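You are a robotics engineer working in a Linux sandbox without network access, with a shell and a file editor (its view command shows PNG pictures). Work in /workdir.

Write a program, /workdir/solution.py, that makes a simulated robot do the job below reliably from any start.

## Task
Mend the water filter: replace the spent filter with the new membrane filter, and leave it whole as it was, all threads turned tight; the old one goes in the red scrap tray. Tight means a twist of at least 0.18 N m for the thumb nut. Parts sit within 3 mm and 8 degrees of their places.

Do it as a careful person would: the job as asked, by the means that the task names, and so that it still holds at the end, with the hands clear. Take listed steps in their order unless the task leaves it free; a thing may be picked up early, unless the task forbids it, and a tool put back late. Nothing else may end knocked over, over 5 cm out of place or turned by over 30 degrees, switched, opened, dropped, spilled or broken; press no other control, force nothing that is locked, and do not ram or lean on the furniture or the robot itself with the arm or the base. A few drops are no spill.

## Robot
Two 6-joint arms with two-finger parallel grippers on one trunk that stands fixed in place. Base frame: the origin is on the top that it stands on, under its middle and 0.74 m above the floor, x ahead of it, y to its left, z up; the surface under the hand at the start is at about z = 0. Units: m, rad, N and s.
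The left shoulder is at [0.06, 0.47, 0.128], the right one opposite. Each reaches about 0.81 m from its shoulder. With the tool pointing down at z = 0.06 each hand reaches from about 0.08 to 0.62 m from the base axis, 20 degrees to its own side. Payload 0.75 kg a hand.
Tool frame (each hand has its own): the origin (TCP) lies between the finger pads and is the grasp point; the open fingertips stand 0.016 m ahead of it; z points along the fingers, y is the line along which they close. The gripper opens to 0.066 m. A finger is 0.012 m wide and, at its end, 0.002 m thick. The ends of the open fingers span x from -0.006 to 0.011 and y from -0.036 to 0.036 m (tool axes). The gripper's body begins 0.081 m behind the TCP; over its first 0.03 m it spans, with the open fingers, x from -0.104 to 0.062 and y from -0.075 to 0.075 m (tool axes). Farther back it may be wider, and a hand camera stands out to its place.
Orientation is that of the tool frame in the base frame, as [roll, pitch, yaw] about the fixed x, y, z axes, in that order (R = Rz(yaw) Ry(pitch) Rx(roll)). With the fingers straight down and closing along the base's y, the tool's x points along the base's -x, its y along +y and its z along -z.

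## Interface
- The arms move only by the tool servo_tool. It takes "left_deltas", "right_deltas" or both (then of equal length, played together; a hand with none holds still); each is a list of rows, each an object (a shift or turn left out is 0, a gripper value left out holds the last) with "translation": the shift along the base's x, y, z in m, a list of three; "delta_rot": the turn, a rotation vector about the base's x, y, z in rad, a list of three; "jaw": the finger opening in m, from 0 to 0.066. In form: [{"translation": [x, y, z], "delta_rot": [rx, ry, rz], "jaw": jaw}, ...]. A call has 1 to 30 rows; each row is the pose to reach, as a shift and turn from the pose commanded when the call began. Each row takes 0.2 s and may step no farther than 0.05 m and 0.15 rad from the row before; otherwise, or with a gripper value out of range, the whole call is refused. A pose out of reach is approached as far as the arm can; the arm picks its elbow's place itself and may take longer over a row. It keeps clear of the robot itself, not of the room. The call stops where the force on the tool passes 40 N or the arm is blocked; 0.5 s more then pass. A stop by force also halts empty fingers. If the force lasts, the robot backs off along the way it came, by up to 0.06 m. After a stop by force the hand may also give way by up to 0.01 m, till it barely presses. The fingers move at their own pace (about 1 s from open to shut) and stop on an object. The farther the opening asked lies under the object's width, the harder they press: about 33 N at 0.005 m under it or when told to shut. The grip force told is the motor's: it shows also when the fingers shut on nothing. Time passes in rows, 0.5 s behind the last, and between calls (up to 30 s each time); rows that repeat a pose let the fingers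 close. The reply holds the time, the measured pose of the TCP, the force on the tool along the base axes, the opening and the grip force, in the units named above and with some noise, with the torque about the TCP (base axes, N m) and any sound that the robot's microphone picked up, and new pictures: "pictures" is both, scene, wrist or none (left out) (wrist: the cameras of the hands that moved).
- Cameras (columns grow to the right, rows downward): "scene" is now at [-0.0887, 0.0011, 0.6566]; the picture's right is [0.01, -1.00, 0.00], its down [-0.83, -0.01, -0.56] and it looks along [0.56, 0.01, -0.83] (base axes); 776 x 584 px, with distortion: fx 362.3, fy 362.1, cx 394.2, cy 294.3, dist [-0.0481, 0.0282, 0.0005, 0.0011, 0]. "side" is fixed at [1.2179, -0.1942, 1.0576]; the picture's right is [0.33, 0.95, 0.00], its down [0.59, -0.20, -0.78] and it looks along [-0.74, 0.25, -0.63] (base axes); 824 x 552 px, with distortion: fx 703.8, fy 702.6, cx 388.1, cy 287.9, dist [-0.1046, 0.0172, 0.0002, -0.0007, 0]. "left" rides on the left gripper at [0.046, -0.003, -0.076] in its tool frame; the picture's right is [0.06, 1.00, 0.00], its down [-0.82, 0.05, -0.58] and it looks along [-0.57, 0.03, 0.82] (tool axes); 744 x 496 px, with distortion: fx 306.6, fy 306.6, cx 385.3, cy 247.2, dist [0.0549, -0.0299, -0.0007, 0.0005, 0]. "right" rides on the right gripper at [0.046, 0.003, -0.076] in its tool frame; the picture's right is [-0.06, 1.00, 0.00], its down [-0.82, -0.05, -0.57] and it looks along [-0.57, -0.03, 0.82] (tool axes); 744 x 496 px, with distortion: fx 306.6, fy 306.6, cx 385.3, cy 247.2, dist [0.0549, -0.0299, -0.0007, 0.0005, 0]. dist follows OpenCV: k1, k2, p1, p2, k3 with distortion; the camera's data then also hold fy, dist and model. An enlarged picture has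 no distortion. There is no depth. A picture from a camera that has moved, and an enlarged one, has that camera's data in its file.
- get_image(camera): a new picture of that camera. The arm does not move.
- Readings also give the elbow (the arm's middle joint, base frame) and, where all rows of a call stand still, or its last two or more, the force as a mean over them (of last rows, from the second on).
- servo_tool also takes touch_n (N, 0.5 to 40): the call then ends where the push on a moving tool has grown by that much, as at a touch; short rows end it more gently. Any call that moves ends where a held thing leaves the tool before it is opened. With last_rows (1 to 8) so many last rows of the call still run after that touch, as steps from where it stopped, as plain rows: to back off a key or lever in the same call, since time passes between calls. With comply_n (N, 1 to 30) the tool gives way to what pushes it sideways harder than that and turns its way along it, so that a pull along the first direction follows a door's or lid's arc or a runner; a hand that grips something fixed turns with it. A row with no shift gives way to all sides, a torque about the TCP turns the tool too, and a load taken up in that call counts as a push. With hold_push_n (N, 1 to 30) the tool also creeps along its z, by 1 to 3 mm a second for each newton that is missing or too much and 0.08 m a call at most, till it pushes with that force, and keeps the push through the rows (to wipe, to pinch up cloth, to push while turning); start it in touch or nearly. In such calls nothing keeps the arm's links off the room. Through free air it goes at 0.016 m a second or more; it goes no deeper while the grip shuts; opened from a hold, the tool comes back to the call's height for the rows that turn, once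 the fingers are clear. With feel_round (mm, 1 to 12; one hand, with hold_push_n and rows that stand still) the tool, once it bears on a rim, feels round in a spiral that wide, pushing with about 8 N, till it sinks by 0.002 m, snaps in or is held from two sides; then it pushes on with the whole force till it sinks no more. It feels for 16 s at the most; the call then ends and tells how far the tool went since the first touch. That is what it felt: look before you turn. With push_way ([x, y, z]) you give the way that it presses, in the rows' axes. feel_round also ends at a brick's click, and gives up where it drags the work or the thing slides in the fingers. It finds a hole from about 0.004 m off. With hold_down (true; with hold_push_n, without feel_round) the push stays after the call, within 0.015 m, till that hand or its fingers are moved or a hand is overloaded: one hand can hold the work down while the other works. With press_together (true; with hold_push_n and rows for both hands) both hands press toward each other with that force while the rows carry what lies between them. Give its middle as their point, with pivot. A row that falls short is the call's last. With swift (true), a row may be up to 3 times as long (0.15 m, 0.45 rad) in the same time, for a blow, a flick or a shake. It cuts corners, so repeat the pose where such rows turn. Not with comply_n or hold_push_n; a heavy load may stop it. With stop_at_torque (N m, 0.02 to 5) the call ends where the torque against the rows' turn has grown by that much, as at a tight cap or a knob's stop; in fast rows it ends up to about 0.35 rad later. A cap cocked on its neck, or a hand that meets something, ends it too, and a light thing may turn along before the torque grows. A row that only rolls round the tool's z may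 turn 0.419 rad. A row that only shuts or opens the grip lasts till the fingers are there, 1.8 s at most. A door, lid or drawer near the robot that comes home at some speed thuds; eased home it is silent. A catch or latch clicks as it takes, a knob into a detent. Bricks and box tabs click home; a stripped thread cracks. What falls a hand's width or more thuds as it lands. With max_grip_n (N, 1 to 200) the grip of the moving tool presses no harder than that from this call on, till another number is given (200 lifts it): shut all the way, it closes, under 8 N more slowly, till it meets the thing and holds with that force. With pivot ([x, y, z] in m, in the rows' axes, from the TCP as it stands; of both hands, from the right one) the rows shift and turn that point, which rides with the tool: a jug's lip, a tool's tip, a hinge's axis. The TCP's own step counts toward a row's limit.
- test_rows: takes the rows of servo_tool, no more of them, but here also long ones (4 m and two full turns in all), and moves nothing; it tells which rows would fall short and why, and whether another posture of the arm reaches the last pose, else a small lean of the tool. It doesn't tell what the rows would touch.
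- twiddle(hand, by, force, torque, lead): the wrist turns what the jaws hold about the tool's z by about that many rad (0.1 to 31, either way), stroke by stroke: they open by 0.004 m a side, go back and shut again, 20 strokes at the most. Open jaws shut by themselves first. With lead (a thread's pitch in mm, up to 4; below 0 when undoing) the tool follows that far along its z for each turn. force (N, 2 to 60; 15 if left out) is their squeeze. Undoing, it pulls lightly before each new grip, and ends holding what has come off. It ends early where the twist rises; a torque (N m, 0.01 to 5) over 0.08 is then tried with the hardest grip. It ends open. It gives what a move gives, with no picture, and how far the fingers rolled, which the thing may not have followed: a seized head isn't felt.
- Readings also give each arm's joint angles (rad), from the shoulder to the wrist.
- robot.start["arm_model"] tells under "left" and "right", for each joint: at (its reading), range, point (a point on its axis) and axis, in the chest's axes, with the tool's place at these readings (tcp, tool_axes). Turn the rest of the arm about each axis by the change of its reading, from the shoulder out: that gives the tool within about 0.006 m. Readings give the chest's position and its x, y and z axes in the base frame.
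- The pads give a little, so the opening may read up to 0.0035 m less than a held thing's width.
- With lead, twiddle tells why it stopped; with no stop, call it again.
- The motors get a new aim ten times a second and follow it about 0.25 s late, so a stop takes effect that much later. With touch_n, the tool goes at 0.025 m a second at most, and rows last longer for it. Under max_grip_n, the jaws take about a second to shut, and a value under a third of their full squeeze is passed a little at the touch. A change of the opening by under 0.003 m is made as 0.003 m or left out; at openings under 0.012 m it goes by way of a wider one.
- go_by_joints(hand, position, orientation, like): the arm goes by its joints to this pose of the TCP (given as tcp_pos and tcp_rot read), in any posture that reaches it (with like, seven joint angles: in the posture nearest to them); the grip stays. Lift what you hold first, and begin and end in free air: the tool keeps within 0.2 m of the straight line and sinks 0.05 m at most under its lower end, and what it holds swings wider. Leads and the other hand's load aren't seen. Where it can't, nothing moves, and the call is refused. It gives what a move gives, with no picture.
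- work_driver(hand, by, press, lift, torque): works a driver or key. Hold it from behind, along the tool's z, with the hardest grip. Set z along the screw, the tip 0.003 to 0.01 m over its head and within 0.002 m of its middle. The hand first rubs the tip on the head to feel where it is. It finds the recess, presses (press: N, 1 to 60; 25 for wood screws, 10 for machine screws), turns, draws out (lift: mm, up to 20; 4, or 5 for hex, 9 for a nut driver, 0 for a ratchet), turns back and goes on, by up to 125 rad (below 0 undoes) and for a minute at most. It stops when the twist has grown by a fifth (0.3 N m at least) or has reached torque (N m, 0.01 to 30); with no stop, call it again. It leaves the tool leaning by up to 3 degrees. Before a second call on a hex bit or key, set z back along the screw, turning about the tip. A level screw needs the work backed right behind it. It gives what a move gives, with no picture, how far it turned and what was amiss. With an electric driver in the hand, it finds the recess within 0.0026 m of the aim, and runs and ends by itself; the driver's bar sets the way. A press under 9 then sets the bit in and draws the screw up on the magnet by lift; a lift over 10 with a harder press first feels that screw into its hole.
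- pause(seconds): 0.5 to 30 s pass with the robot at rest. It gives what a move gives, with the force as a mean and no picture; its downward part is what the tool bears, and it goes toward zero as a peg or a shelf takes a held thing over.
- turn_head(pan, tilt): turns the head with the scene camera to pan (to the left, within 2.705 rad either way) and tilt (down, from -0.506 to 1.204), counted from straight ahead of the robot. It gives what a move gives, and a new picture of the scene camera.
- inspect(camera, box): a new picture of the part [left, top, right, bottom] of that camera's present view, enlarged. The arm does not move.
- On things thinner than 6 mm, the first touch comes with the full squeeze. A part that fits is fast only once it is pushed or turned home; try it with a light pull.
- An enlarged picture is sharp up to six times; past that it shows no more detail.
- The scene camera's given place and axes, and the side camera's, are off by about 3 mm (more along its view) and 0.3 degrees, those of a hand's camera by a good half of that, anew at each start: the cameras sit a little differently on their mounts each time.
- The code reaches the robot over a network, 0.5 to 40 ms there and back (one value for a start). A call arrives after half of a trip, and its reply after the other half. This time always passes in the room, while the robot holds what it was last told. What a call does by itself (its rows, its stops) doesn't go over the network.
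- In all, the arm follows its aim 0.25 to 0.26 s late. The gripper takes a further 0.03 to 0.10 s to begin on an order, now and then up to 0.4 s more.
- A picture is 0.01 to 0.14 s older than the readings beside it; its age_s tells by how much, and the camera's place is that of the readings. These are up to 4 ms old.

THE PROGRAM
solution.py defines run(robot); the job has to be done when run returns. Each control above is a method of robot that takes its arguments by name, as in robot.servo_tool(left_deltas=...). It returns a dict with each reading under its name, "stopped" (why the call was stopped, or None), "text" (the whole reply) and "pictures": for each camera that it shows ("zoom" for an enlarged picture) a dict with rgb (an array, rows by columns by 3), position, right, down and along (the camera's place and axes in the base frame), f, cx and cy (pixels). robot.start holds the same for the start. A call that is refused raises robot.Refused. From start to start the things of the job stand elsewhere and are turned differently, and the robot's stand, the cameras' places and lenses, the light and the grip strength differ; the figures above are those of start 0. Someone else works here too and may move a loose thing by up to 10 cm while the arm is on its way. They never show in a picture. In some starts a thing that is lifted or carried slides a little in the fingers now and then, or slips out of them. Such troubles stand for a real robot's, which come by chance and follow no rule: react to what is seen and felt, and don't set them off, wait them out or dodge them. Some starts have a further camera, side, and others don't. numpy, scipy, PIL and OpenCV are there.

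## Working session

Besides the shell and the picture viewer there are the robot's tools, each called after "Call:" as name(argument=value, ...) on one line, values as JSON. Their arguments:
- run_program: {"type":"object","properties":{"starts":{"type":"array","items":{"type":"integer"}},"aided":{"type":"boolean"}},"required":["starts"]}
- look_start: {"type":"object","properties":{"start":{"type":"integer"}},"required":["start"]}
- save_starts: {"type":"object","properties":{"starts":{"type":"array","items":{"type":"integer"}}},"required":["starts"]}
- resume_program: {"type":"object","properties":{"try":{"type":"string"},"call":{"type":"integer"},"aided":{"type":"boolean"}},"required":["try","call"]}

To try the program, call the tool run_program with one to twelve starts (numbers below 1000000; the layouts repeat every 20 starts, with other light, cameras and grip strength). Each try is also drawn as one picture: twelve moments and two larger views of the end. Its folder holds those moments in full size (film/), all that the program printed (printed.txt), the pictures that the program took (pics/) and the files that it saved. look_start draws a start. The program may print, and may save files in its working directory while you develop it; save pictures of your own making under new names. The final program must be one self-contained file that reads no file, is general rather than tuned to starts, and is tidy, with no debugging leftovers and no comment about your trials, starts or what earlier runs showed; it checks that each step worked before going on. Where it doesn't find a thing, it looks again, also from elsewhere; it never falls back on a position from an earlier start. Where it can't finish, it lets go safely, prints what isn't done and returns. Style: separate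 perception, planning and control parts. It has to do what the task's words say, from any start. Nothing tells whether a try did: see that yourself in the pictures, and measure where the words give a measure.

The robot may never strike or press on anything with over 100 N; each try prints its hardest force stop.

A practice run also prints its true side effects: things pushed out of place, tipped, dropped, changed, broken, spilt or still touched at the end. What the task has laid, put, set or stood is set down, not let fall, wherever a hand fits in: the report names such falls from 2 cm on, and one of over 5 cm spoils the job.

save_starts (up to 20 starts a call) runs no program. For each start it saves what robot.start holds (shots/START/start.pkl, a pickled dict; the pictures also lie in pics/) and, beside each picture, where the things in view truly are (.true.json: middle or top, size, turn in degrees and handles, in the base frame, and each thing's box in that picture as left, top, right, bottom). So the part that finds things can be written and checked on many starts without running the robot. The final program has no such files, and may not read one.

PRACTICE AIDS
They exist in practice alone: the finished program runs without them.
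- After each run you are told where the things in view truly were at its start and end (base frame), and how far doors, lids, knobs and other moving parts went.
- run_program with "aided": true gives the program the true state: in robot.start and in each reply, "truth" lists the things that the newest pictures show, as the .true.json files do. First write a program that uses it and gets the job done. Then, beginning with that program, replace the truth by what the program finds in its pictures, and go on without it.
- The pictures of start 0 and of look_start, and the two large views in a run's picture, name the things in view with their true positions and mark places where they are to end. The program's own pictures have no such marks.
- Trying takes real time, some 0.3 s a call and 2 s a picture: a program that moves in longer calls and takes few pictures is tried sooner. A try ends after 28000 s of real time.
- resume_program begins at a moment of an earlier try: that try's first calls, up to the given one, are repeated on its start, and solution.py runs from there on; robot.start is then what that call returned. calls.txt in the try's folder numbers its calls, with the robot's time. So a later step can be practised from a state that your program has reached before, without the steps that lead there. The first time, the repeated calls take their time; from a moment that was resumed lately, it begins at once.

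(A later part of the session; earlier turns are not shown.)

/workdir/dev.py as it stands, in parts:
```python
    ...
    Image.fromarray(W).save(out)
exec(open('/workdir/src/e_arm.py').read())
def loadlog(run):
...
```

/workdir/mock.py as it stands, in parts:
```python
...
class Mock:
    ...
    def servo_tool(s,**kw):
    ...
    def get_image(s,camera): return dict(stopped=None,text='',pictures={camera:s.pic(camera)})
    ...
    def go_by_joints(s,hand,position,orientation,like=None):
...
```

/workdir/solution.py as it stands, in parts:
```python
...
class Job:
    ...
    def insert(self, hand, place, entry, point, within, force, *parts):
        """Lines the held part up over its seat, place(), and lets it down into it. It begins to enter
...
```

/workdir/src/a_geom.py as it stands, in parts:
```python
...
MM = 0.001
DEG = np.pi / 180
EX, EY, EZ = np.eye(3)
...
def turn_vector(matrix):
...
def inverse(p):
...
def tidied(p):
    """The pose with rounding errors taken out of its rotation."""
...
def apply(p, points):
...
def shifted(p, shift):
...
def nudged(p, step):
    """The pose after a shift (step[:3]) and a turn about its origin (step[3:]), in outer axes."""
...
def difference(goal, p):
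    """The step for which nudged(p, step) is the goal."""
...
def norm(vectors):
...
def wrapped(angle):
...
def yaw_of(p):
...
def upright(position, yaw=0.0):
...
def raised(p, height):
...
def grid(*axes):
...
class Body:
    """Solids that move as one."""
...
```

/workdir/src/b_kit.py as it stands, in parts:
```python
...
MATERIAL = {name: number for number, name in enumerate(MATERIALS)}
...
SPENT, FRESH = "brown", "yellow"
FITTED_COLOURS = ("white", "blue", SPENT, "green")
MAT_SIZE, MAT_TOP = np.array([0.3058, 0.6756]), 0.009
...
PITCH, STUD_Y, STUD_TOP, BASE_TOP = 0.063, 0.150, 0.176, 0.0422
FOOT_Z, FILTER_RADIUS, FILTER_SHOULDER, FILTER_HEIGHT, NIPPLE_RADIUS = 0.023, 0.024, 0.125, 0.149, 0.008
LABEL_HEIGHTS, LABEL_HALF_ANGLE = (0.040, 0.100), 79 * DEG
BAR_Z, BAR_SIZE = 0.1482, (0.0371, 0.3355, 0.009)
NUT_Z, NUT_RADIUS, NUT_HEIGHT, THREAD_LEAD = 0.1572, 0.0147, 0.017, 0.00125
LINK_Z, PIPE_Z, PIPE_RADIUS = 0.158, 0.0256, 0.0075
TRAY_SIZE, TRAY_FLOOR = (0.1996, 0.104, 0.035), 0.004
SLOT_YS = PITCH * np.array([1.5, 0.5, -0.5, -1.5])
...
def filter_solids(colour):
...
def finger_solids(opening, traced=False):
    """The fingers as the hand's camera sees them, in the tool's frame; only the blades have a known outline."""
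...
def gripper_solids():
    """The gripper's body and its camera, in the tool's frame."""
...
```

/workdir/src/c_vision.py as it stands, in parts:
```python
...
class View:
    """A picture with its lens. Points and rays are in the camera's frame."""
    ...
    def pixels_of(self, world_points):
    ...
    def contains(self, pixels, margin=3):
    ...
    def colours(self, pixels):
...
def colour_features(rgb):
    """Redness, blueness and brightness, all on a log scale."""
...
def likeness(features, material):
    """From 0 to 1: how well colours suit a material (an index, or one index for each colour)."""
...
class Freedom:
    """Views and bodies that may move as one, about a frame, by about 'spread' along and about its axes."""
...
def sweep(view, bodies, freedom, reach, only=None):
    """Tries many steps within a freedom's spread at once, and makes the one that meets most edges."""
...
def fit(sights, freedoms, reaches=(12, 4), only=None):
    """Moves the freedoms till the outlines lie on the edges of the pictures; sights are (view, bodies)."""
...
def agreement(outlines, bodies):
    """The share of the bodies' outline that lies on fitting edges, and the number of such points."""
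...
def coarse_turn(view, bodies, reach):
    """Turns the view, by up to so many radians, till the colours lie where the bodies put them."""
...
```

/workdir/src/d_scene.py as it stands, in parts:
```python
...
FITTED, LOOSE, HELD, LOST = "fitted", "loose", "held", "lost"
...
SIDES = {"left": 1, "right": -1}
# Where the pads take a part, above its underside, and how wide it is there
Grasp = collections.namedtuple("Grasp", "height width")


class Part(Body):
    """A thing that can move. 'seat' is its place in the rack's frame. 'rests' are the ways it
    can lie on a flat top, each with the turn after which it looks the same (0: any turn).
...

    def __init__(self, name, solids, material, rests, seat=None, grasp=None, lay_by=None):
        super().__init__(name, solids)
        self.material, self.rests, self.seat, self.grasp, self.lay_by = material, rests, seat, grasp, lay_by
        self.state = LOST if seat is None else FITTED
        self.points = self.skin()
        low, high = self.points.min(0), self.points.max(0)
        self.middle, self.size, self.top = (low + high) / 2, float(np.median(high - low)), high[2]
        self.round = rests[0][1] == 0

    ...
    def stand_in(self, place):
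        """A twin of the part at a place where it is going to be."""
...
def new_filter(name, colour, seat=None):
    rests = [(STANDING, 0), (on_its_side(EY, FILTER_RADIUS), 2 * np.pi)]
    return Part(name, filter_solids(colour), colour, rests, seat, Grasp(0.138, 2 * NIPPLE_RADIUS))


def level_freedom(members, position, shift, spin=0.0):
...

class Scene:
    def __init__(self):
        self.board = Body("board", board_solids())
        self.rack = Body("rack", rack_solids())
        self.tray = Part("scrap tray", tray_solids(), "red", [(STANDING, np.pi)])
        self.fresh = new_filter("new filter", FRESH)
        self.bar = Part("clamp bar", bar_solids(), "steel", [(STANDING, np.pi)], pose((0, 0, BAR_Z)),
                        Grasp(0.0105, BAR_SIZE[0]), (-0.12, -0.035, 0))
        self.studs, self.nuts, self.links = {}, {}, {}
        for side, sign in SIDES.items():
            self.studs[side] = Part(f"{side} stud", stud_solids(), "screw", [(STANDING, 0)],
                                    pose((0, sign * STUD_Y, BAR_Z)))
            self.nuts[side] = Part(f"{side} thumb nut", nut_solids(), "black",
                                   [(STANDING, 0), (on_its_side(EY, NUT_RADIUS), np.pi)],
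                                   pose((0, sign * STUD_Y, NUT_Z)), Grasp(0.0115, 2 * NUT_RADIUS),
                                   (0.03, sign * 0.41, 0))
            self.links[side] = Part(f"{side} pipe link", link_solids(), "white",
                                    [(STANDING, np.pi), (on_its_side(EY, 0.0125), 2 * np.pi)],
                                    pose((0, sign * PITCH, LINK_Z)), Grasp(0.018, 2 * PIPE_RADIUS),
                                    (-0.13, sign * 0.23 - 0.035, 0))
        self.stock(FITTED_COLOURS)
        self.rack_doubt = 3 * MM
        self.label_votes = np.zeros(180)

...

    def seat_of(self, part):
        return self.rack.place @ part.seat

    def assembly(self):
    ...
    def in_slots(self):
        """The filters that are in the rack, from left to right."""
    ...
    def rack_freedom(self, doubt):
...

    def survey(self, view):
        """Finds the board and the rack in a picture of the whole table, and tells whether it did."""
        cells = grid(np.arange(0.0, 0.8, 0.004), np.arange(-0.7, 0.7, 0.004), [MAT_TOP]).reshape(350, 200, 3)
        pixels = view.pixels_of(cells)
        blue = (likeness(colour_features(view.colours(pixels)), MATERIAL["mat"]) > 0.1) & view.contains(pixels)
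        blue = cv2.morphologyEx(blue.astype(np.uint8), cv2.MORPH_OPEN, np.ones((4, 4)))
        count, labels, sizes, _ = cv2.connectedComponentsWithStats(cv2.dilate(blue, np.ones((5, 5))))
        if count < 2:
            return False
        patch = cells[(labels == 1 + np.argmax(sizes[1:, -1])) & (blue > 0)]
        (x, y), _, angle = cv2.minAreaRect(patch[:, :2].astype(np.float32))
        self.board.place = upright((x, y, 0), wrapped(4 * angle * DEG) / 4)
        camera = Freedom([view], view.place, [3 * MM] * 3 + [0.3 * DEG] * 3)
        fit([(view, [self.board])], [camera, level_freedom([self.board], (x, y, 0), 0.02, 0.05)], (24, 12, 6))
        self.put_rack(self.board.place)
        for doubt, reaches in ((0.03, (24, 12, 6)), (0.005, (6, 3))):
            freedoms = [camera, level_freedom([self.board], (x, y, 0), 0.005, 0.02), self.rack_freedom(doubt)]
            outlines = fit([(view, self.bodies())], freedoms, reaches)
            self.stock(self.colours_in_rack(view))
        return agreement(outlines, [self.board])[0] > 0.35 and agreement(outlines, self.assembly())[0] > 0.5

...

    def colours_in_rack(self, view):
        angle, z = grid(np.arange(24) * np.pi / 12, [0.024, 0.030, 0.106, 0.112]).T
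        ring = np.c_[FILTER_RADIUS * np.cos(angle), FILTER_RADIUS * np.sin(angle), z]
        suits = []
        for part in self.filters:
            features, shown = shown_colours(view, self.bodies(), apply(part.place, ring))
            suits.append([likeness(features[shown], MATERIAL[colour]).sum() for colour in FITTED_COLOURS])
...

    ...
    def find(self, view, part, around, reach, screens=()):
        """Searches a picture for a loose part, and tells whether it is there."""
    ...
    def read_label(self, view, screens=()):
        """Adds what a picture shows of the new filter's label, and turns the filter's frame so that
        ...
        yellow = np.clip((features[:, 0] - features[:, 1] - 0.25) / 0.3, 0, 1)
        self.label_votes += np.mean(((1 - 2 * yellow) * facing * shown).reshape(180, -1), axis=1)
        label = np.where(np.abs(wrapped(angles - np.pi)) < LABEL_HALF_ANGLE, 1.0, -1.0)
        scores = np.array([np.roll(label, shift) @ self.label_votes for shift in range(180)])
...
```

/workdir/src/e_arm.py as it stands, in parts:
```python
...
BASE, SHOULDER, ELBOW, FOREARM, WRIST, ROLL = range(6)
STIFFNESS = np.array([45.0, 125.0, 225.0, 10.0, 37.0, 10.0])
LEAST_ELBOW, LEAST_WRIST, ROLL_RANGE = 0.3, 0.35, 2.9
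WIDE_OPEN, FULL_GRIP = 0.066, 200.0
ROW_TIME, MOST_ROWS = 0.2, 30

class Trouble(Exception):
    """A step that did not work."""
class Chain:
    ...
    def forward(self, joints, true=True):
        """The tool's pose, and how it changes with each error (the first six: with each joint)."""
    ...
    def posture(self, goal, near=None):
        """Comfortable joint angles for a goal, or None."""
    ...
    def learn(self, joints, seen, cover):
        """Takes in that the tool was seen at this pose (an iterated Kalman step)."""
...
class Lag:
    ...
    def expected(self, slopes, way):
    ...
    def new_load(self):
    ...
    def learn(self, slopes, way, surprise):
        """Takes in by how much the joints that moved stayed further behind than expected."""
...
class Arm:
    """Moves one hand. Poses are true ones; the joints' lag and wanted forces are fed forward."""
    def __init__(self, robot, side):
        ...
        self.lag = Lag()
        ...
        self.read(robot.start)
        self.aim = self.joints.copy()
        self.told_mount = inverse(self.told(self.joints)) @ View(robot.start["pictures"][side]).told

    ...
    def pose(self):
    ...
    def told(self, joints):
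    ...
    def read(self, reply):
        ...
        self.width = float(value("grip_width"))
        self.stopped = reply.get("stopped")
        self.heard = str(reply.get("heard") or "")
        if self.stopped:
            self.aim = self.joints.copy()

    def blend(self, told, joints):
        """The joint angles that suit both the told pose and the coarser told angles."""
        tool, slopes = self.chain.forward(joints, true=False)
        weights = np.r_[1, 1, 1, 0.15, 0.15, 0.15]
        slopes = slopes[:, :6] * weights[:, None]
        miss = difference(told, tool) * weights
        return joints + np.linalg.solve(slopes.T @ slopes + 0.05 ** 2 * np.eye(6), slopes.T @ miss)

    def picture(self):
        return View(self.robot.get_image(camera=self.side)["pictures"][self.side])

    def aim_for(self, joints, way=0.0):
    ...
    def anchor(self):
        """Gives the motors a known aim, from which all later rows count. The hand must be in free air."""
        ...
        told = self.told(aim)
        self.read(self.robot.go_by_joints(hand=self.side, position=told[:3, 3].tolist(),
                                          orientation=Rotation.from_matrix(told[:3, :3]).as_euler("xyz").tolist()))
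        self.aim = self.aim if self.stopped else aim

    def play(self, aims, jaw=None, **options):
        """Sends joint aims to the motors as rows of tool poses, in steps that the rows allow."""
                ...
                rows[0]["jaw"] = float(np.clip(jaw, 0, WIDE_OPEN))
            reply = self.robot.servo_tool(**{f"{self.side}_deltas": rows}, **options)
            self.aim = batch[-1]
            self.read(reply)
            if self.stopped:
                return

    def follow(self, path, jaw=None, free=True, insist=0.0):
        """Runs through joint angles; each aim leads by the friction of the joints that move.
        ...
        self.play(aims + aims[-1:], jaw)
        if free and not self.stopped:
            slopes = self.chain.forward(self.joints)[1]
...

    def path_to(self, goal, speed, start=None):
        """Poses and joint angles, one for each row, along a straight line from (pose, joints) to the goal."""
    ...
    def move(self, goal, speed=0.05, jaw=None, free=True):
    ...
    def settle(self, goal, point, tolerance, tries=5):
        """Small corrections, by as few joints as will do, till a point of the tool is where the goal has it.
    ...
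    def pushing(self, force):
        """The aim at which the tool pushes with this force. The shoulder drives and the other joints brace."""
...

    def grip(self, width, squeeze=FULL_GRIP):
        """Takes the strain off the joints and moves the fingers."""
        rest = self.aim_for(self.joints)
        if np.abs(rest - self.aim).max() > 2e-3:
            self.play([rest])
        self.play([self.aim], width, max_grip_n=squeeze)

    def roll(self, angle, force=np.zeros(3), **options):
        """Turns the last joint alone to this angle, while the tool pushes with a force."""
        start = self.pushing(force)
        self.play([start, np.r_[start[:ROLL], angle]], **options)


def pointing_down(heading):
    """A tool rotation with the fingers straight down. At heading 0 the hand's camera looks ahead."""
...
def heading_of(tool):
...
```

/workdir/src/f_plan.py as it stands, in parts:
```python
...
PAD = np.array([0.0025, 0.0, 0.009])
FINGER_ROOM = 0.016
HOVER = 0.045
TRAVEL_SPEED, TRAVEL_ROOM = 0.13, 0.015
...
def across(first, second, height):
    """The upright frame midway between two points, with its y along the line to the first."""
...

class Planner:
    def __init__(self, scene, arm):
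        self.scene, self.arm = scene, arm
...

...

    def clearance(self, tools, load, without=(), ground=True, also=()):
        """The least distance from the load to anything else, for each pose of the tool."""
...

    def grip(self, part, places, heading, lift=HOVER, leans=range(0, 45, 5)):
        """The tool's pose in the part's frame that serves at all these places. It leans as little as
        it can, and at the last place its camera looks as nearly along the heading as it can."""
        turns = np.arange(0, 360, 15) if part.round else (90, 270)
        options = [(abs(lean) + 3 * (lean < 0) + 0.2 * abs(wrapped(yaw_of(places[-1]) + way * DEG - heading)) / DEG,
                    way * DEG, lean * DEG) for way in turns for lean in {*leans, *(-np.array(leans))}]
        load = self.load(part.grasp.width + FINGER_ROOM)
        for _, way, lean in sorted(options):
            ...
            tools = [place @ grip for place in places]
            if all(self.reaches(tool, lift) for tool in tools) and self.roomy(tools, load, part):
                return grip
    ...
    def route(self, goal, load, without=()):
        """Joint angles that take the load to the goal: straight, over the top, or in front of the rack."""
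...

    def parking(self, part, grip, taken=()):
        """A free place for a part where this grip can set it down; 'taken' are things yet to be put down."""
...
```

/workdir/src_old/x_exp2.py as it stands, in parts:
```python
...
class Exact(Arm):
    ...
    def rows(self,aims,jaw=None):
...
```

```bash
cd /workdir && sed -n '/===== 8/,/===== 9/p' runs/008_start1/trace.txt | cut -c1-200 | tail -14; echo; sed -n '/===== 7/,/===== 8/p' runs/008_start1/trace.txt | cut -c1-200 | tail -16; echo; sed -n '/===== 6/,$p' runs/008_start0/trace.txt | cut -c1-200 | head -18; echo;  sed -n '/===== 5/,$p' runs/008_start16/trace.txt | cut -c1-200 | sed -n '9,22p'
```

```text
#313 t451 r push -3.0 moved [0.2 0.5 -1.9][-0.1 0.0 -0.0] [1.3 4.6 196.7] F [-3.3 -9.6  2.5] w 0.0376
#314 t452 r push -3.0 moved [-0.0 0.0 -0.0][0.0 -0.0 0.0] [1.3 4.6 196.7] F [ 2.9  5.4 15.1] w 0.0376
#315 t453 r move [0.7 3.5 196.6] miss [-0.8 -1.1 2.0][-0.2 0.0 -0.1]
#316 t453 r look True 0.92/281 corr [-0.3 0.0 0.2][0.0 0.1 -0.1] | clamp bar err[-0.4 0.1 0.2] z176.6 tilt 0.0/1 yaw -0.2/0 0.88/393; hold [0.1 0.1 0.3][-0.8 0.2 0.2]
#321 t458 r settle [-0.6 -1.2 1.9][0.0 0.0 -0.0] -> [0.2 -0.5 1.2][0.3 -0.2 -0.1]
#322 t459 r push -3.0 moved [-0.1 0.5 -3.9][-0.3 0.2 0.1] [-0.4 3.5 193.5] F [2.5 4.3 5.2] w 0.0376
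#323 t460 r push -3.0 moved [0.0 0.5 -3.9][-0.3 0.2 0.1] [-0.4 4.0 189.5] F [2.2 4.3 5. ] w 0.0376
#324 t461 r move [-0.7 2.8 182.6] miss [0.5 -0.5 -1.0][-0.1 -0.1 -0.2]
#325 t462 r push -3.0 moved [0.2 -0.1 0.2][0.1 -0.1 -0.0] [-0.5 2.8 182.8] F [ -7.  -17.3  -1.9] w 0.0376
#327 t464 r grip (0.0531,) moved [0.4 -0.0 -0.1][-0.0 -0.1 0.0] w 0.0535
#328 t465 r move [0.1 2.7 230.1] miss [-0.2 0.0 -2.4][-0.3 0.2 -0.2]
#329 t465 r look True 0.75/532 corr [0.0 0.3 -0.2][0.0 0.1 -0.1] | clamp bar err[0.9 -0.2 13.0] z161.5 tilt 0.2/0 yaw -0.7/0 0.57/163;
#330 t467 checkpoint 9
#330 t467 ===== 9 screw the right thumb nut on

#274 t402 r look True 0.90/370 corr [0.1 -0.3 -0.4][-0.0 -0.0 0.0] | new filter err[0.2 -0.5 -0.8] z52.7 tilt 0.3/0 yaw -7.7/0 0.77/78; hold [-0.0 0.3 -0.1][-0.1 0.1 -0.0]
#275 t407 r go [3.6 -31.2 217.5] miss [-0.7 -0.2 1.5][0.0 0.1 0.1] q [ 1.12  0.49  0.91 -0.06  1.78  1.09] lean 1
#276 t407 r look True 0.87/676 corr [-0.4 -0.0 -0.2][0.1 -0.0 -0.0] | new filter err[-0.5 0.3 -0.0] z70.5 tilt 0.2/0 yaw -0.3/7 0.73/65; hold [-0.1 0.3 -0.0][-0.1 0.0 -0.0]
#277 t409 r move [3.0 -31.5 188.3] miss [-0.1 0.1 3.3][0.3 -0.2 0.1]
#278 t409 r look True 0.84/563 corr [-0.0 0.1 0.1][0.0 -0.1 -0.0] | new filter err[-0.3 -0.1 -0.1] z41.4 tilt 0.5/0 yaw -0.3/7 0.89/90; hold [0.6 0.5 0.1][-0.2 0.4 -0.0]
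#283 t414 r settle [0.9 0.4 3.3][0.1 -0.5 0.0] -> [-0.3 -0.3 0.1][-0.1 -0.2 0.1]
#284 t415 r push -3.0 moved [0.3 0.4 -4.3][-0.5 0.2 0.0] [4.0 -30.9 187.3] F [1.  1.  2.1] w 0.0152
#285 t416 r push -3.0 moved [0.2 0.9 -6.1][-0.6 0.3 0.1] [4.2 -30.0 181.2] F [-2.6 -6.2 -2.2] w 0.0152
#286 t417 r move [3.3 -31.5 173.5] miss [-0.6 0.1 -0.2][0.0 -0.1 -0.0]
#287 t418 r push -3.0 moved [0.2 0.3 -3.5][-0.4 0.1 -0.1] [3.6 -31.1 169.9] F [-5.1 -9.1 -1.2] w 0.0152
#288 t419 r push -3.0 moved [0.1 0.1 -0.0][0.0 -0.0 0.0] [3.7 -31.0 169.9] F [ -6.1 -13.9   0.6] w 0.0152
#290 t421 r grip (0.032,) moved [0.0 0.0 0.9][0.1 0.1 0.0] w 0.0323
#291 t422 r move [3.8 -31.0 218.0] miss [-0.2 -0.1 -2.1][-0.1 0.2 0.2]
#292 t422 r look True 0.90/827 corr [-0.0 0.1 -0.2][0.1 -0.0 0.0] | new filter err[-0.6 0.4 -0.5] z23.0 tilt 0.3/0 yaw -0.3/7 0.92/104;
#293 t424 checkpoint 8
#293 t424 ===== 8 put the clamp bar back

#251 t358 ===== 6 put the spent filter in the scrap tray
#252 t363 r go [-83.4 -367.3 300.7] miss [0.4 0.2 -0.7][0.2 0.2 -0.5] q [ 0.56 -0.49  1.8  -0.07  1.81  0.5 ] lean 0
#253 t368 l go [0.8 -30.7 214.9] miss [-0.1 -1.6 0.4][-0.3 0.1 0.1] q [ 1.11  0.81  0.35 -0.03  1.78  0.02] lean 10
#254 t368 l look True 0.90/703 corr [-0.4 -0.5 -0.7][-0.0 0.1 -0.2] | spent filter err[-0.4 -0.2 -0.5] z23.0 tilt 0.0/0 yaw 0.3/0 0.55/76;
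#255 t369 l move [-0.0 -30.0 195.7] miss [0.7 -2.4 -3.4][-0.1 -0.0 -0.2]
#256 t369 l look True 0.89/739 corr [-0.0 -0.4 -0.0][-0.0 0.0 -0.0] | spent filter err[-0.5 -0.1 -0.5] z23.0 tilt 0.1/0 yaw 0.3/0 0.60/89;
#258 t371 l settle [0.6 -1.8 -3.3][-0.1 -0.1 -0.2] -> [0.9 -0.1 -0.1][0.3 -0.1 0.3]
#259 t372 l move [0.0 -30.1 169.4] miss [0.6 -2.2 0.9][-0.1 -0.2 -0.1]
#260 t374 l settle [0.6 -2.2 0.9][-0.1 -0.2 -0.1] -> [0.0 -0.4 0.4][0.4 0.1 0.2]
#262 t375 l grip (0, 200.0) moved [-0.9 1.8 -0.2][0.5 0.4 -0.0] w 0.0152
#263 t377 l move [-0.6 -29.1 173.9] miss [0.2 -0.9 9.1][-1.2 -0.6 -0.0]
#263 t377 Traceback (most recent call last):
  File "solution.py", line 1891, in dev_run
    try: step(*args)
         ~~~~^^^^^^^
  File "solution.py", line 1700, in scrap_filter
    self.draw_out(hand, 0.04)
    ~~~~~~~~~~~~~^^^^^^^^^^^^

#226 t332 r grip (0, 200.0) moved [-0.0 -0.5 -1.5][-0.2 -0.0 0.0] w 0.0375
#227 t334 r move [-0.1 1.2 177.9] miss [-0.1 -0.1 3.8][0.3 -0.2 0.0]
#228 t336 r move [-0.4 0.9 192.5] miss [0.3 0.2 4.2][0.6 -0.3 0.1]
#229 t337 r move [-0.3 1.2 208.8] miss [0.2 -0.0 2.9][0.5 -0.4 0.1]
#230 t337 r look True 0.97/249 corr [-0.2 0.0 -0.1][0.0 0.0 0.0] | clamp bar err[0.1 -0.0 1.3] z185.7 tilt 1.0/1 yaw 0.6/1 0.93/400; hold [0.7 0.1 4.7][0.0 0.4 0.1]
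#231 t340      !! servo_tool stopped in row 5 (right hand): the held thing left the tool; the commanded pose is now the measured one None
#231 t340 Traceback (most recent call last):
  File "solution.py", line 1891, in dev_run
    try: step(*args)
         ~~~~^^^^^^^
  File "solution.py", line 1695, in lift_bar
    self.park(hand)
    ~~~~~~~~~^^^^^^
  File "solution.py", line 1625, in park
```

```bash
cd /workdir && cp -r src src_v1 && python3 - <<'EOF'
import re
def sub(path, old, new):
    s=open(path).read()
    assert s.count(old)==1,(path,old,s.count(old))
    open(path,'w').write(s.replace(old,new))

# ---- kit
sub('src/b_kit.py',"NUT_Z, NUT_RADIUS, NUT_HEIGHT, THREAD_LEAD = 0.1572, 0.0147, 0.017, 0.00125",
 "NUT_Z, NUT_RADIUS, NUT_HEIGHT, THREAD_Z, THREAD_LEAD = 0.1572, 0.0147, 0.017, 0.165, 0.00125")

# ---- arm
sub('src/e_arm.py','''        self.stopped = reply.get("stopped")
        self.heard = str(reply.get("heard") or "")
        if self.stopped:
            self.aim = self.joints.copy()
''','''        self.heard = str(reply.get("heard") or "")

    def call(self, tool, aim, **arguments):
        """Runs a tool that leaves the motors at this aim, unless it is stopped on the way."""
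        try:
            reply = tool(**arguments)
        except self.robot.Refused as refusal:
            raise Trouble(f"a move of the {self.side} arm was refused: {refusal}") from refusal
        self.read(reply)
        self.aim = aim
        if reply.get("stopped"):
            self.aim, self.anchored = self.aim_for(self.joints), False
            raise Trouble(f"the {self.side} arm was {reply['stopped']}")
''')
sub('src/e_arm.py','''        self.aim = self.joints.copy()
        self.told_mount''','''        self.aim, self.anchored = self.joints.copy(), False
        self.told_mount''')
sub('src/e_arm.py','''        self.read(self.robot.go_by_joints(hand=self.side, position=told[:3, 3].tolist(),
                                          orientation=Rotation.from_matrix(told[:3, :3]).as_euler("xyz").tolist()))
        self.aim = self.aim if self.stopped else aim
''','''        self.call(self.robot.go_by_joints, aim, hand=self.side, position=told[:3, 3].tolist(),
                  orientation=Rotation.from_matrix(told[:3, :3]).as_euler("xyz").tolist(),
                  like=np.insert(aim, 2, 0).tolist())
        self.anchored = True
''')
sub('src/e_arm.py','''            reply = self.robot.servo_tool(**{f"{self.side}_deltas": rows}, **options)
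            self.aim = batch[-1]
            self.read(reply)
            if self.stopped:
                return
''','''            self.call(self.robot.servo_tool, batch[-1], **{f"{self.side}_deltas": rows}, **options)
''')
sub('src/e_arm.py',"        if free and not self.stopped:","        if free and self.anchored:")
sub('src/e_arm.py','''    def grip(self, width, squeeze=FULL_GRIP):
        """Takes the strain off the joints and moves the fingers."""
        rest = self.aim_for(self.joints)
        if np.abs(rest - self.aim).max() > 2e-3:
            self.play([rest])
        self.play([self.aim], width, max_grip_n=squeeze)

    def roll(self, angle, force=np.zeros(3), **options):
        """Turns the last joint alone to this angle, while the tool pushes with a force."""
        start = self.pushing(force)
        self.play([start, np.r_[start[:ROLL], angle]], **options)
''','''    def push_drift(self):
        """How far the tool strays to the side for each metre that a push takes it down."""
        arc = self.chain.forward(self.joints)[1][:3, SHOULDER]
        return -arc / arc[2] * (1, 1, 0)

    def grip(self, width):
        """Takes the strain off the joints and moves the fingers."""
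        rest = self.aim_for(self.joints)
        if np.abs(rest - self.aim).max() > 2e-3:
            self.play([rest])
        self.play([self.aim], width)

    @property
    def winding(self):
        """The angle of the last joint; it grows as the tool turns clockwise, seen from above."""
        return -self.sign * self.joints[ROLL]

    def wind(self, winding, force=np.zeros(3), dwell=0):
        """Turns the last joint alone while the tool pushes with a force, and stays there for some rows."""
        start = self.pushing(force)
        self.play([start] + [np.r_[start[:ROLL], -self.sign * winding]] * (1 + dwell))

    def twist(self):
        """The clockwise torque on what the fingers hold, by the motor's torque and by the joint's lag."""
        lag = self.sign * (self.joints - self.aim)[ROLL] * STIFFNESS[ROLL]
        return (lag + self.torque[2]) / 2 - self.lag.friction[ROLL] * STIFFNESS[ROLL]
''')
sub('src/e_arm.py',"WIDE_OPEN, FULL_GRIP = 0.066, 200.0\nROW_TIME, MOST_ROWS = 0.2, 30","WIDE_OPEN, ROW_TIME, MOST_ROWS = 0.066, 0.2, 30")
sub('src/e_arm.py',"    def play(self, aims, jaw=None, **options):","    def play(self, aims, jaw=None):")
sub('src/e_arm.py','''**{f"{self.side}_deltas": rows}, **options)''','''**{f"{self.side}_deltas": rows})''')

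# ---- scene
sub('src/d_scene.py','''Grasp = collections.namedtuple("Grasp", "height width")
''','''Grasp = collections.namedtuple("Grasp", "height width")
# The height at which a part begins to enter its seat, how far to the side it may then be,
# and how far from its middle its two openings are
Entry = collections.namedtuple("Entry", "height play span")
''')
sub('src/d_scene.py','''    def __init__(self, name, solids, material, rests, seat=None, grasp=None, lay_by=None):
        super().__init__(name, solids)
        self.material, self.rests, self.seat, self.grasp, self.lay_by = material, rests, seat, grasp, lay_by
''','''    def __init__(self, name, solids, material, rests, seat=None, grasp=None, entry=None, lay_by=None):
        super().__init__(name, solids)
        self.material, self.rests, self.seat = material, rests, seat
        self.grasp, self.entry, self.lay_by = grasp, entry, lay_by
''')
sub('src/d_scene.py','''    return Part(name, filter_solids(colour), colour, rests, seat, Grasp(0.138, 2 * NIPPLE_RADIUS))''',
'''    return Part(name, filter_solids(colour), colour, rests, seat, Grasp(0.138, 2 * NIPPLE_RADIUS),
                Entry(BASE_TOP, 2 * MM, 0))''')
sub('src/d_scene.py',"Grasp(0.0105, BAR_SIZE[0]), (-0.12, -0.035, 0))","Grasp(0.0085, BAR_SIZE[0]), Entry(STUD_TOP, 1.2 * MM, STUD_Y), (-0.12, -0.035, 0))")
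sub('src/d_scene.py',"                                   (0.03, sign * 0.41, 0))","                                   Entry(STUD_TOP, 1.0 * MM, 0), (0.03, sign * 0.41, 0))")
sub('src/d_scene.py',"                                    (-0.13, sign * 0.23 - 0.035, 0))","                                    Entry(FOOT_Z + FILTER_HEIGHT, 1.3 * MM, PITCH / 2), (-0.13, sign * 0.23 - 0.035, 0))")
s=open('src/d_scene.py').read()
a=s.index("        self.stock(FITTED_COLOURS)"); b=s.index("    def seat_of")
s=s[:a]+'''        self.filters = [new_filter("spent filter" if colour == SPENT else f"{colour} filter", colour, np.eye(4))
                        for colour in FITTED_COLOURS]
        self.spent = self.filters[FITTED_COLOURS.index(SPENT)]
        self.parts = [self.tray, self.fresh, self.bar, *self.filters,
                      *self.studs.values(), *self.nuts.values(), *self.links.values()]
        self.stock(FITTED_COLOURS)
        for part in self.assembly()[1:]:
            part.place = self.seat_of(part)
        self.rack_doubt = 3 * MM
        self.label_votes = np.zeros(180)

    def stock(self, colours):
        """Gives the filters their slots, from left to right."""
        self.filters.sort(key=lambda part: colours.index(part.material))
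        for part, y in zip(self.filters, SLOT_YS):
            part.seat = pose((0, y, FOOT_Z))
            part.place = self.seat_of(part)
        self.fresh.seat = self.spent.seat

    def put_rack(self, place):
        step = place @ inverse(self.rack.place)
        for body in self.assembly():
            body.place = tidied(step @ body.place)

'''+s[b:]
a=s.index("    def survey"); b=s.index("    def colours_in_rack")
s=s[:a]+'''    def engaged(self, part):
        """Whether a part is on or in its seat."""
        return norm((part.place - self.seat_of(part))[:2, 3]) < 5 * MM and part.place[2, 3] < part.entry.height - 2 * MM

    def in_tray(self, part):
        return bool(np.all(np.abs(apply(inverse(self.tray.place), part.centre)[:2]) < np.array(TRAY_SIZE[:2]) / 2))

    def mat_in(self, view):
        """Roughly where the board's blue mat is in a picture of the whole table, or None."""
        cells = grid(np.arange(0.0, 0.8, 0.004), np.arange(-0.7, 0.7, 0.004), [MAT_TOP]).reshape(350, 200, 3)
        pixels = view.pixels_of(cells)
        blue = (likeness(colour_features(view.colours(pixels)), MATERIAL["mat"]) > 0.1) & view.contains(pixels)
        blue = cv2.morphologyEx(blue.astype(np.uint8), cv2.MORPH_OPEN, np.ones((4, 4)))
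        count, labels, sizes, _ = cv2.connectedComponentsWithStats(cv2.dilate(blue, np.ones((5, 5))))
        if count < 2:
            return None
        patch = cells[(labels == 1 + np.argmax(sizes[1:, -1])) & (blue > 0)]
        (x, y), _, angle = cv2.minAreaRect(patch[:, :2].astype(np.float32))
        return upright((x, y, 0), wrapped(4 * angle * DEG) / 4)

    def survey(self, view):
        """Finds the board and the rack in a picture of the whole table, and tells whether it did."""
        mat = self.mat_in(view)
        if mat is None:
            return False
        before = self.board.place, self.rack.place
        self.board.place = mat
        fit([(view, [self.board])], [camera_freedom(view), level_freedom([self.board], mat[:3, 3], 0.02, 0.05)],
            (24, 12, 6))
        board, eye = self.board.place, view.place
        for spot in sorted(grid(*[np.arange(-3, 4) * 0.04] * 2, [0]), key=norm):
            self.board.place, view.place = board, eye
            self.put_rack(board @ pose(spot))
            for doubt, reaches in ((0.03, (24, 12, 6)), (0.005, (6, 3))):
                freedoms = [camera_freedom(view), level_freedom([self.board], board[:3, 3], 0.005, 0.02)]
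                outlines = fit([(view, self.bodies())], freedoms + [self.rack_freedom(doubt)], reaches)
                if self.spent.state == FITTED:
                    self.stock(self.colours_in_rack(view))
            if agreement(outlines, [self.board])[0] > 0.35 and agreement(outlines, self.assembly())[0] > 0.5:
                self.rack_doubt = 3 * MM
                return True
        self.board.place = before[0]
        self.put_rack(before[1])
        return False

    def register(self, view):
        """Corrects the place of a fixed camera by what it shows, and gives the outlines in it."""
        return fit([(view, self.bodies())], [camera_freedom(view)], (12, 6, 3))

'''+s[b:]
s=s.replace('''class Scene:
''','''def camera_freedom(view):
    """A fixed camera may be a little off its told place."""
    freedom = Freedom([view], view.place, [3 * MM] * 3 + [0.3 * DEG] * 3)
    error = inverse(view.told) @ view.place
    freedom.moved = np.r_[error[:3, 3], turn_vector(error[:3, :3])]
    return freedom


class Scene:
''')
s=s.replace('''        self.label_votes += np.mean(((1 - 2 * yellow) * facing * shown).reshape(180, -1), axis=1)
''','''        sharpness = view.focal[0] / norm(self.fresh.centre - view.place[:3, 3]) / 500
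        self.label_votes += np.mean(((1 - 2 * yellow) * facing * shown).reshape(180, -1), axis=1) * sharpness
''')
open('src/d_scene.py','w').write(s)

# ---- planning
sub('src/f_plan.py','''    def grip(self, part, places, heading, lift=HOVER, leans=range(0, 45, 5)):
        """The tool's pose in the part's frame that serves at all these places. It leans as little as
        it can, and at the last place its camera looks as nearly along the heading as it can."""
        turns = np.arange(0, 360, 15) if part.round else (90, 270)
        options = [(abs(lean) + 3 * (lean < 0) + 0.2 * abs(wrapped(yaw_of(places[-1]) + way * DEG - heading)) / DEG,
                    way * DEG, lean * DEG) for way in turns for lean in {*leans, *(-np.array(leans))}]
''','''    def grip(self, part, places, heading):
        """The tool's pose in the part's frame that serves at all these places. It leans as little as
        it can, and at the last place its camera looks as nearly along the heading as it can."""
        turns = np.arange(0, 360, 15) if part.round else (90, 270)
        options = [(abs(lean) + 3 * (lean < 0) + 0.2 * abs(wrapped(yaw_of(places[-1]) + way * DEG - heading)) / DEG,
                    way * DEG, lean * DEG) for way in turns for lean in range(-40, 45, 5)]
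''')
sub('src/f_plan.py',"            if all(self.reaches(tool, lift) for tool in tools)","            if all(self.reaches(tool, lift_of(part)) for tool in tools)")
sub('src/f_plan.py','''class Planner:
''','''def lift_of(part):
    """How far a part is lifted to be clear of its seat."""
    return max(HOVER, part.entry.height - part.seat[2, 3] + 0.025)


class Groping:
    """Where to feel next for a seat that is not quite where it is seen; each miss rules some places out.
    A place is a shift along x and y, and the shift that a turn gives to the part's openings."""

    def __init__(self, entry):
        self.entry = entry
        spread = np.outer(np.linspace(0.3, 1.5, 400), [1, 1, 0.6 * (entry.span > 0)]) * MM
        self.places = np.random.default_rng(0).normal(size=spread.shape) * spread
        self.odds = np.ones(len(spread))
        self.scale = np.array([1, 1, entry.span])

    def enters(self, tried):
        x, y, spin = np.moveaxis(np.abs(tried[..., None, :] - self.places), -1, 0)
        return 1 / (1 + (np.hypot(x + spin, y) / self.entry.play) ** 4)

    def next_step(self):
        x, y, spin = self.places[np.argmax(self.enters(self.places) @ self.odds)]
        return np.array([x, y, 0, 0, 0, spin / (self.entry.span or 1)])

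    def missed(self, step):
        self.odds *= 1 - 0.8 * self.enters(step[[0, 1, 5]] * self.scale)


class Planner:
''')
sub('src/f_plan.py','''    def parking(self, part, grip, taken=()):''','''    def viewpoint(self, point, headings, load):
        """A free pose of the tool from which its camera looks down at a point, along one of these headings."""
        for height, back in ((0.06, 0.04), (0.06, 0.01), (0.12, 0.04), (0.20, 0.06)):
            for heading in headings:
                tool = pose(point + EZ * height, pointing_down(heading)) @ pose(EX * back)
                if self.arm.chain.posture(tool) is not None and self.clearance([tool], load)[0] > TRAVEL_ROOM:
                    return tool
        raise Trouble(f"the {self.arm.side} hand has no view of {point.round(3)}")

    def parking(self, part, grip, taken=()):''')
EOF
cat > src/g_hand.py <<'EOF'

# ======================================================================================
# Control: a hand that sees. It looks, takes, carries, lines up, inserts and lets go
# ======================================================================================

def tolerance(aside, height, tilt, spin):
    return np.array([aside * MM, aside * MM, height * MM, tilt * DEG, tilt * DEG, spin * DEG])


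ROUGH, FINE = tolerance(2.0, 2.5, 1.5, 2.0), tolerance(0.8, 1.3, 1.0, 1.0)
SEEN_COVER = np.diag([0.05 * MM] * 3 + [0.03 * DEG] * 3) ** 2
ORIGIN = np.zeros(3)
GAP = 0.004
# Forces that are tried one after the other, in newtons
TOUCH, NUDGE, PULL = (3, 4.5), (3, 5, 8), (3, 5, 8, 12, 16)


class Hand:
    def __init__(self, robot, side, scene):
        self.side, self.scene = side, scene
        self.arm = Arm(robot, side)
        self.planner = Planner(scene, self.arm)
        self.mount = self.arm.told_mount
        self.held, self.hold = None, None
        self.view, self.fingers, self.outlines = None, None, []
        self.home = pose((0.24, 0.37 * self.arm.sign, 0.30), pointing_down(0))

    def calibrate(self):
        """Finds how the camera sits on the hand from its picture of the open fingers."""
        view = self.arm.picture()
        view.place = self.arm.told_mount.copy()
        fingers = Body("fingers", finger_solids(self.arm.width, traced=True))
        freedom = Freedom([view], view.place, [2 * MM, 2 * MM, 3 * MM] + [0.2 * DEG] * 3)
        if agreement(fit([(view, [fingers])], [freedom], (16, 8, 4, 2)), [fingers])[0] > 0.5:
            self.mount = view.place
        self.locate(view)

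    def look(self, *parts):
        """Takes a picture, and corrects the hand's place, the held part's and these parts' by it.
        Tells whether the surroundings were seen as expected."""
        return self.locate(self.arm.picture(), parts)

    def locate(self, view, parts=()):
        scene, chain = self.scene, self.arm.chain
        self.view, self.fingers = view, Body("fingers", finger_solids(self.arm.width))
        riders = [view, self.fingers] + [self.held] * (self.held is not None)
        bodies = scene.bodies() + [self.fingers]
        fixed = [body for body in bodies if body not in riders]
        before = [body.place for body in fixed]
        shift, spin = chain.doubt(self.arm.joints)
        for search in (1.0, 3.0):
            self.ride(self.arm.pose)
            if spin * search > 0.8 * DEG:
                coarse_turn(view, bodies, 3 * spin * search)
                self.ride(view.place @ inverse(self.mount))
            freedoms = [Freedom(riders, self.fingers.place, np.repeat([shift, spin], 3) * search),
                        scene.rack_freedom(scene.rack_doubt * search)]
            freedoms += [self.freedom_of(part, part in parts) for part in scene.parts
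                         if part.state == LOOSE or part is self.held or part in parts or part is scene.bar]
            self.outlines = fit([(view, bodies)], freedoms, (24, 12, 6, 3) if shift * search > 2 * MM else (12, 6, 3))
            share, count = agreement(self.outlines, fixed)
            if share > 0.5 and count > 50:
                chain.learn(self.arm.joints, self.fingers.place, SEEN_COVER)
                scene.rack_doubt = 0.5 * MM
                self.update_hold(bodies)
                return True
            for body, place in zip(fixed, before):
                body.place = place
        self.ride(self.arm.pose)
        free = [self.freedom_of(part, True) for part in scene.parts if part is self.held or part in parts]
        self.outlines = fit([(view, bodies)], free, (24, 12, 6, 3)) if free else []
        self.update_hold(bodies)
        return False

    def update_hold(self, bodies):
        """Notes where the held part was seen; if it was not, searches for how far it has slid."""
        part = self.held
        if part and not self.sees(part):
            freedom = Freedom([part], self.fingers.place @ pose(PAD), [2 * MM, 0, 6 * MM, 0, 4 * DEG, 0])
            sweep(self.view, bodies, freedom, 40, [part])
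            outlines = fit([(self.view, bodies)], [self.freedom_of(part, True)], (6, 3), [part])
            if agreement(outlines, [part])[0] < 0.5:
                part.place = self.fingers.place @ self.hold
        self.hold = part and inverse(self.fingers.place) @ part.place

    def ride(self, tool):
        """Puts all that moves with the hand where it is at this pose of the tool."""
        self.fingers.place, self.view.place = tool, tool @ self.mount
        if self.held:
            self.held.place = tool @ self.hold

    def freedom_of(self, part, wanted):
        if part is self.held:
            tool = self.fingers.place
            return Freedom([part], tool @ pose(PAD), [1.0 * MM, 0.5 * MM, 1.0 * MM, 1 * DEG, 2 * DEG, 1 * DEG])
        if part.state == LOOSE:
            doubt = 4 * MM if wanted else 0.5 * MM
            return level_freedom([part], part.centre, doubt, 0 if part.round else 12 * doubt)
        if part in self.scene.in_slots():
            return Freedom([part], part.place, [0.5 * MM, 0.5 * MM, 0, 0.2 * DEG, 0.2 * DEG, 0])
        climb = 0.5 * MM * wanted
        return Freedom([part], part.place, [0.5 * MM, 0.5 * MM, climb, 0, 0, 0 if part.round else 0.2 * DEG])

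    def sees(self, part):
        share, count = agreement(self.outlines, [part])
        return share > 0.4 and count >= 12

    def confirm(self, part):
        """Makes sure that the last picture, or else a new one, shows a part in its place."""
        if not self.sees(part):
            self.look(part)
        if not self.sees(part):
            part.state = LOST
            raise Trouble(f"the {part.name} is not seen in its place")

    def where(self):
        """The place of the held part."""
        self.held.place = self.arm.pose @ self.hold
        return self.held.place

    def height(self):
        return self.where()[2, 3]

    def load(self, jaw=None):
        return self.planner.load(max(self.arm.width, jaw or 0), self.held, self.hold)

    def go(self, goal, jaw=None):
        """Travels to a pose of the tool, clear of everything."""
        self.arm.follow(self.planner.route(goal, self.load(jaw)), jaw)
        self.check()

    def rest(self):
        if norm((self.home - self.arm.pose)[:3, 3]) > 0.03:
            self.go(self.home)

    def look_at(self, point, headings, *parts):
        self.go(self.planner.viewpoint(point, headings, self.load()))
        self.look(*parts)

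    def check(self):
        """Makes sure that the held part is still between the fingers."""
        part = self.held
        if part and abs(self.arm.width - part.grasp.width + 0.003) > 0.006:
            self.where()
            self.held, self.hold, part.state = None, None, LOST
            raise Trouble(f"the {part.name} is not in the fingers")

    def steer(self, goal, point, within, *parts):
        """Looks and corrects till a point of the tool is where goal() has it; goal() uses the last look."""
        for _ in range(4):
            self.look(*parts)
            miss = np.abs(self.arm.miss(goal(), point, within)[0]).max()
            if miss > 8:
                self.arm.move(goal())
            else:
                self.arm.settle(goal(), point, within)
                self.check()
                if miss < 5:
                    return

    def surround(self, part, grip):
        """Brings the open fingers down on both sides of a part."""
        goal = lambda height: raised(part.place @ grip, height)
        above = part.top - part.grasp.height + 0.011
        self.go(goal(HOVER), part.grasp.width + FINGER_ROOM)
        self.look(part)
        self.confirm(part)
        self.arm.move(goal(above), 0.08)
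        self.steer(lambda: goal(above), PAD, ROUGH, part)
        self.confirm(part)
        self.arm.move(goal(0))
        self.arm.settle(goal(0), PAD, FINE)

    def close_on(self, part):
        self.arm.grip(0)
        self.arm.lag.new_load()
        hold = inverse(self.arm.pose) @ part.place
        self.held, self.hold = part, shifted(hold, -EY * apply(hold, EZ * part.grasp.height)[1])
        part.state = HELD
        self.check()

    def open(self, state):
        part = self.held
        self.where()
        self.arm.grip(part.grasp.width + FINGER_ROOM)
        self.arm.lag.new_load()
        self.held, self.hold, part.state = None, None, state

    def retreat(self):
        """Draws the hand up and away, as far as the arm reaches."""
        tool = self.arm.pose
        for goal in (raised(tool, HOVER), tool @ pose(-EZ * HOVER), raised(tool, HOVER / 2)):
            if self.arm.path_to(goal, 0.08):
                return self.arm.move(goal, 0.08)

    def carry(self, place):
        self.go(place @ inverse(self.hold))

    def bring(self, place, speed=0.05, free=True):
        """Moves the held part straight to a place."""
        self.arm.move(place @ inverse(self.hold), speed, free=free)
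        self.check()

    def line_up(self, place, within, *parts):
        """Brings the held part to where place() has it."""
        self.steer(lambda: place() @ inverse(self.hold), self.hold[:3, 3], within, *parts)

    def press(self, level, forces):
        """Pushes or pulls the held part towards a height, with the next force each time that it stalls.
        Tells whether it got there."""
        way = np.sign(level - self.height())
        for force in forces:
            for _ in range(10):
                before = self.height()
                self.arm.push(way * force * EZ)
                self.check()
                if way * (self.height() - level) > 0:
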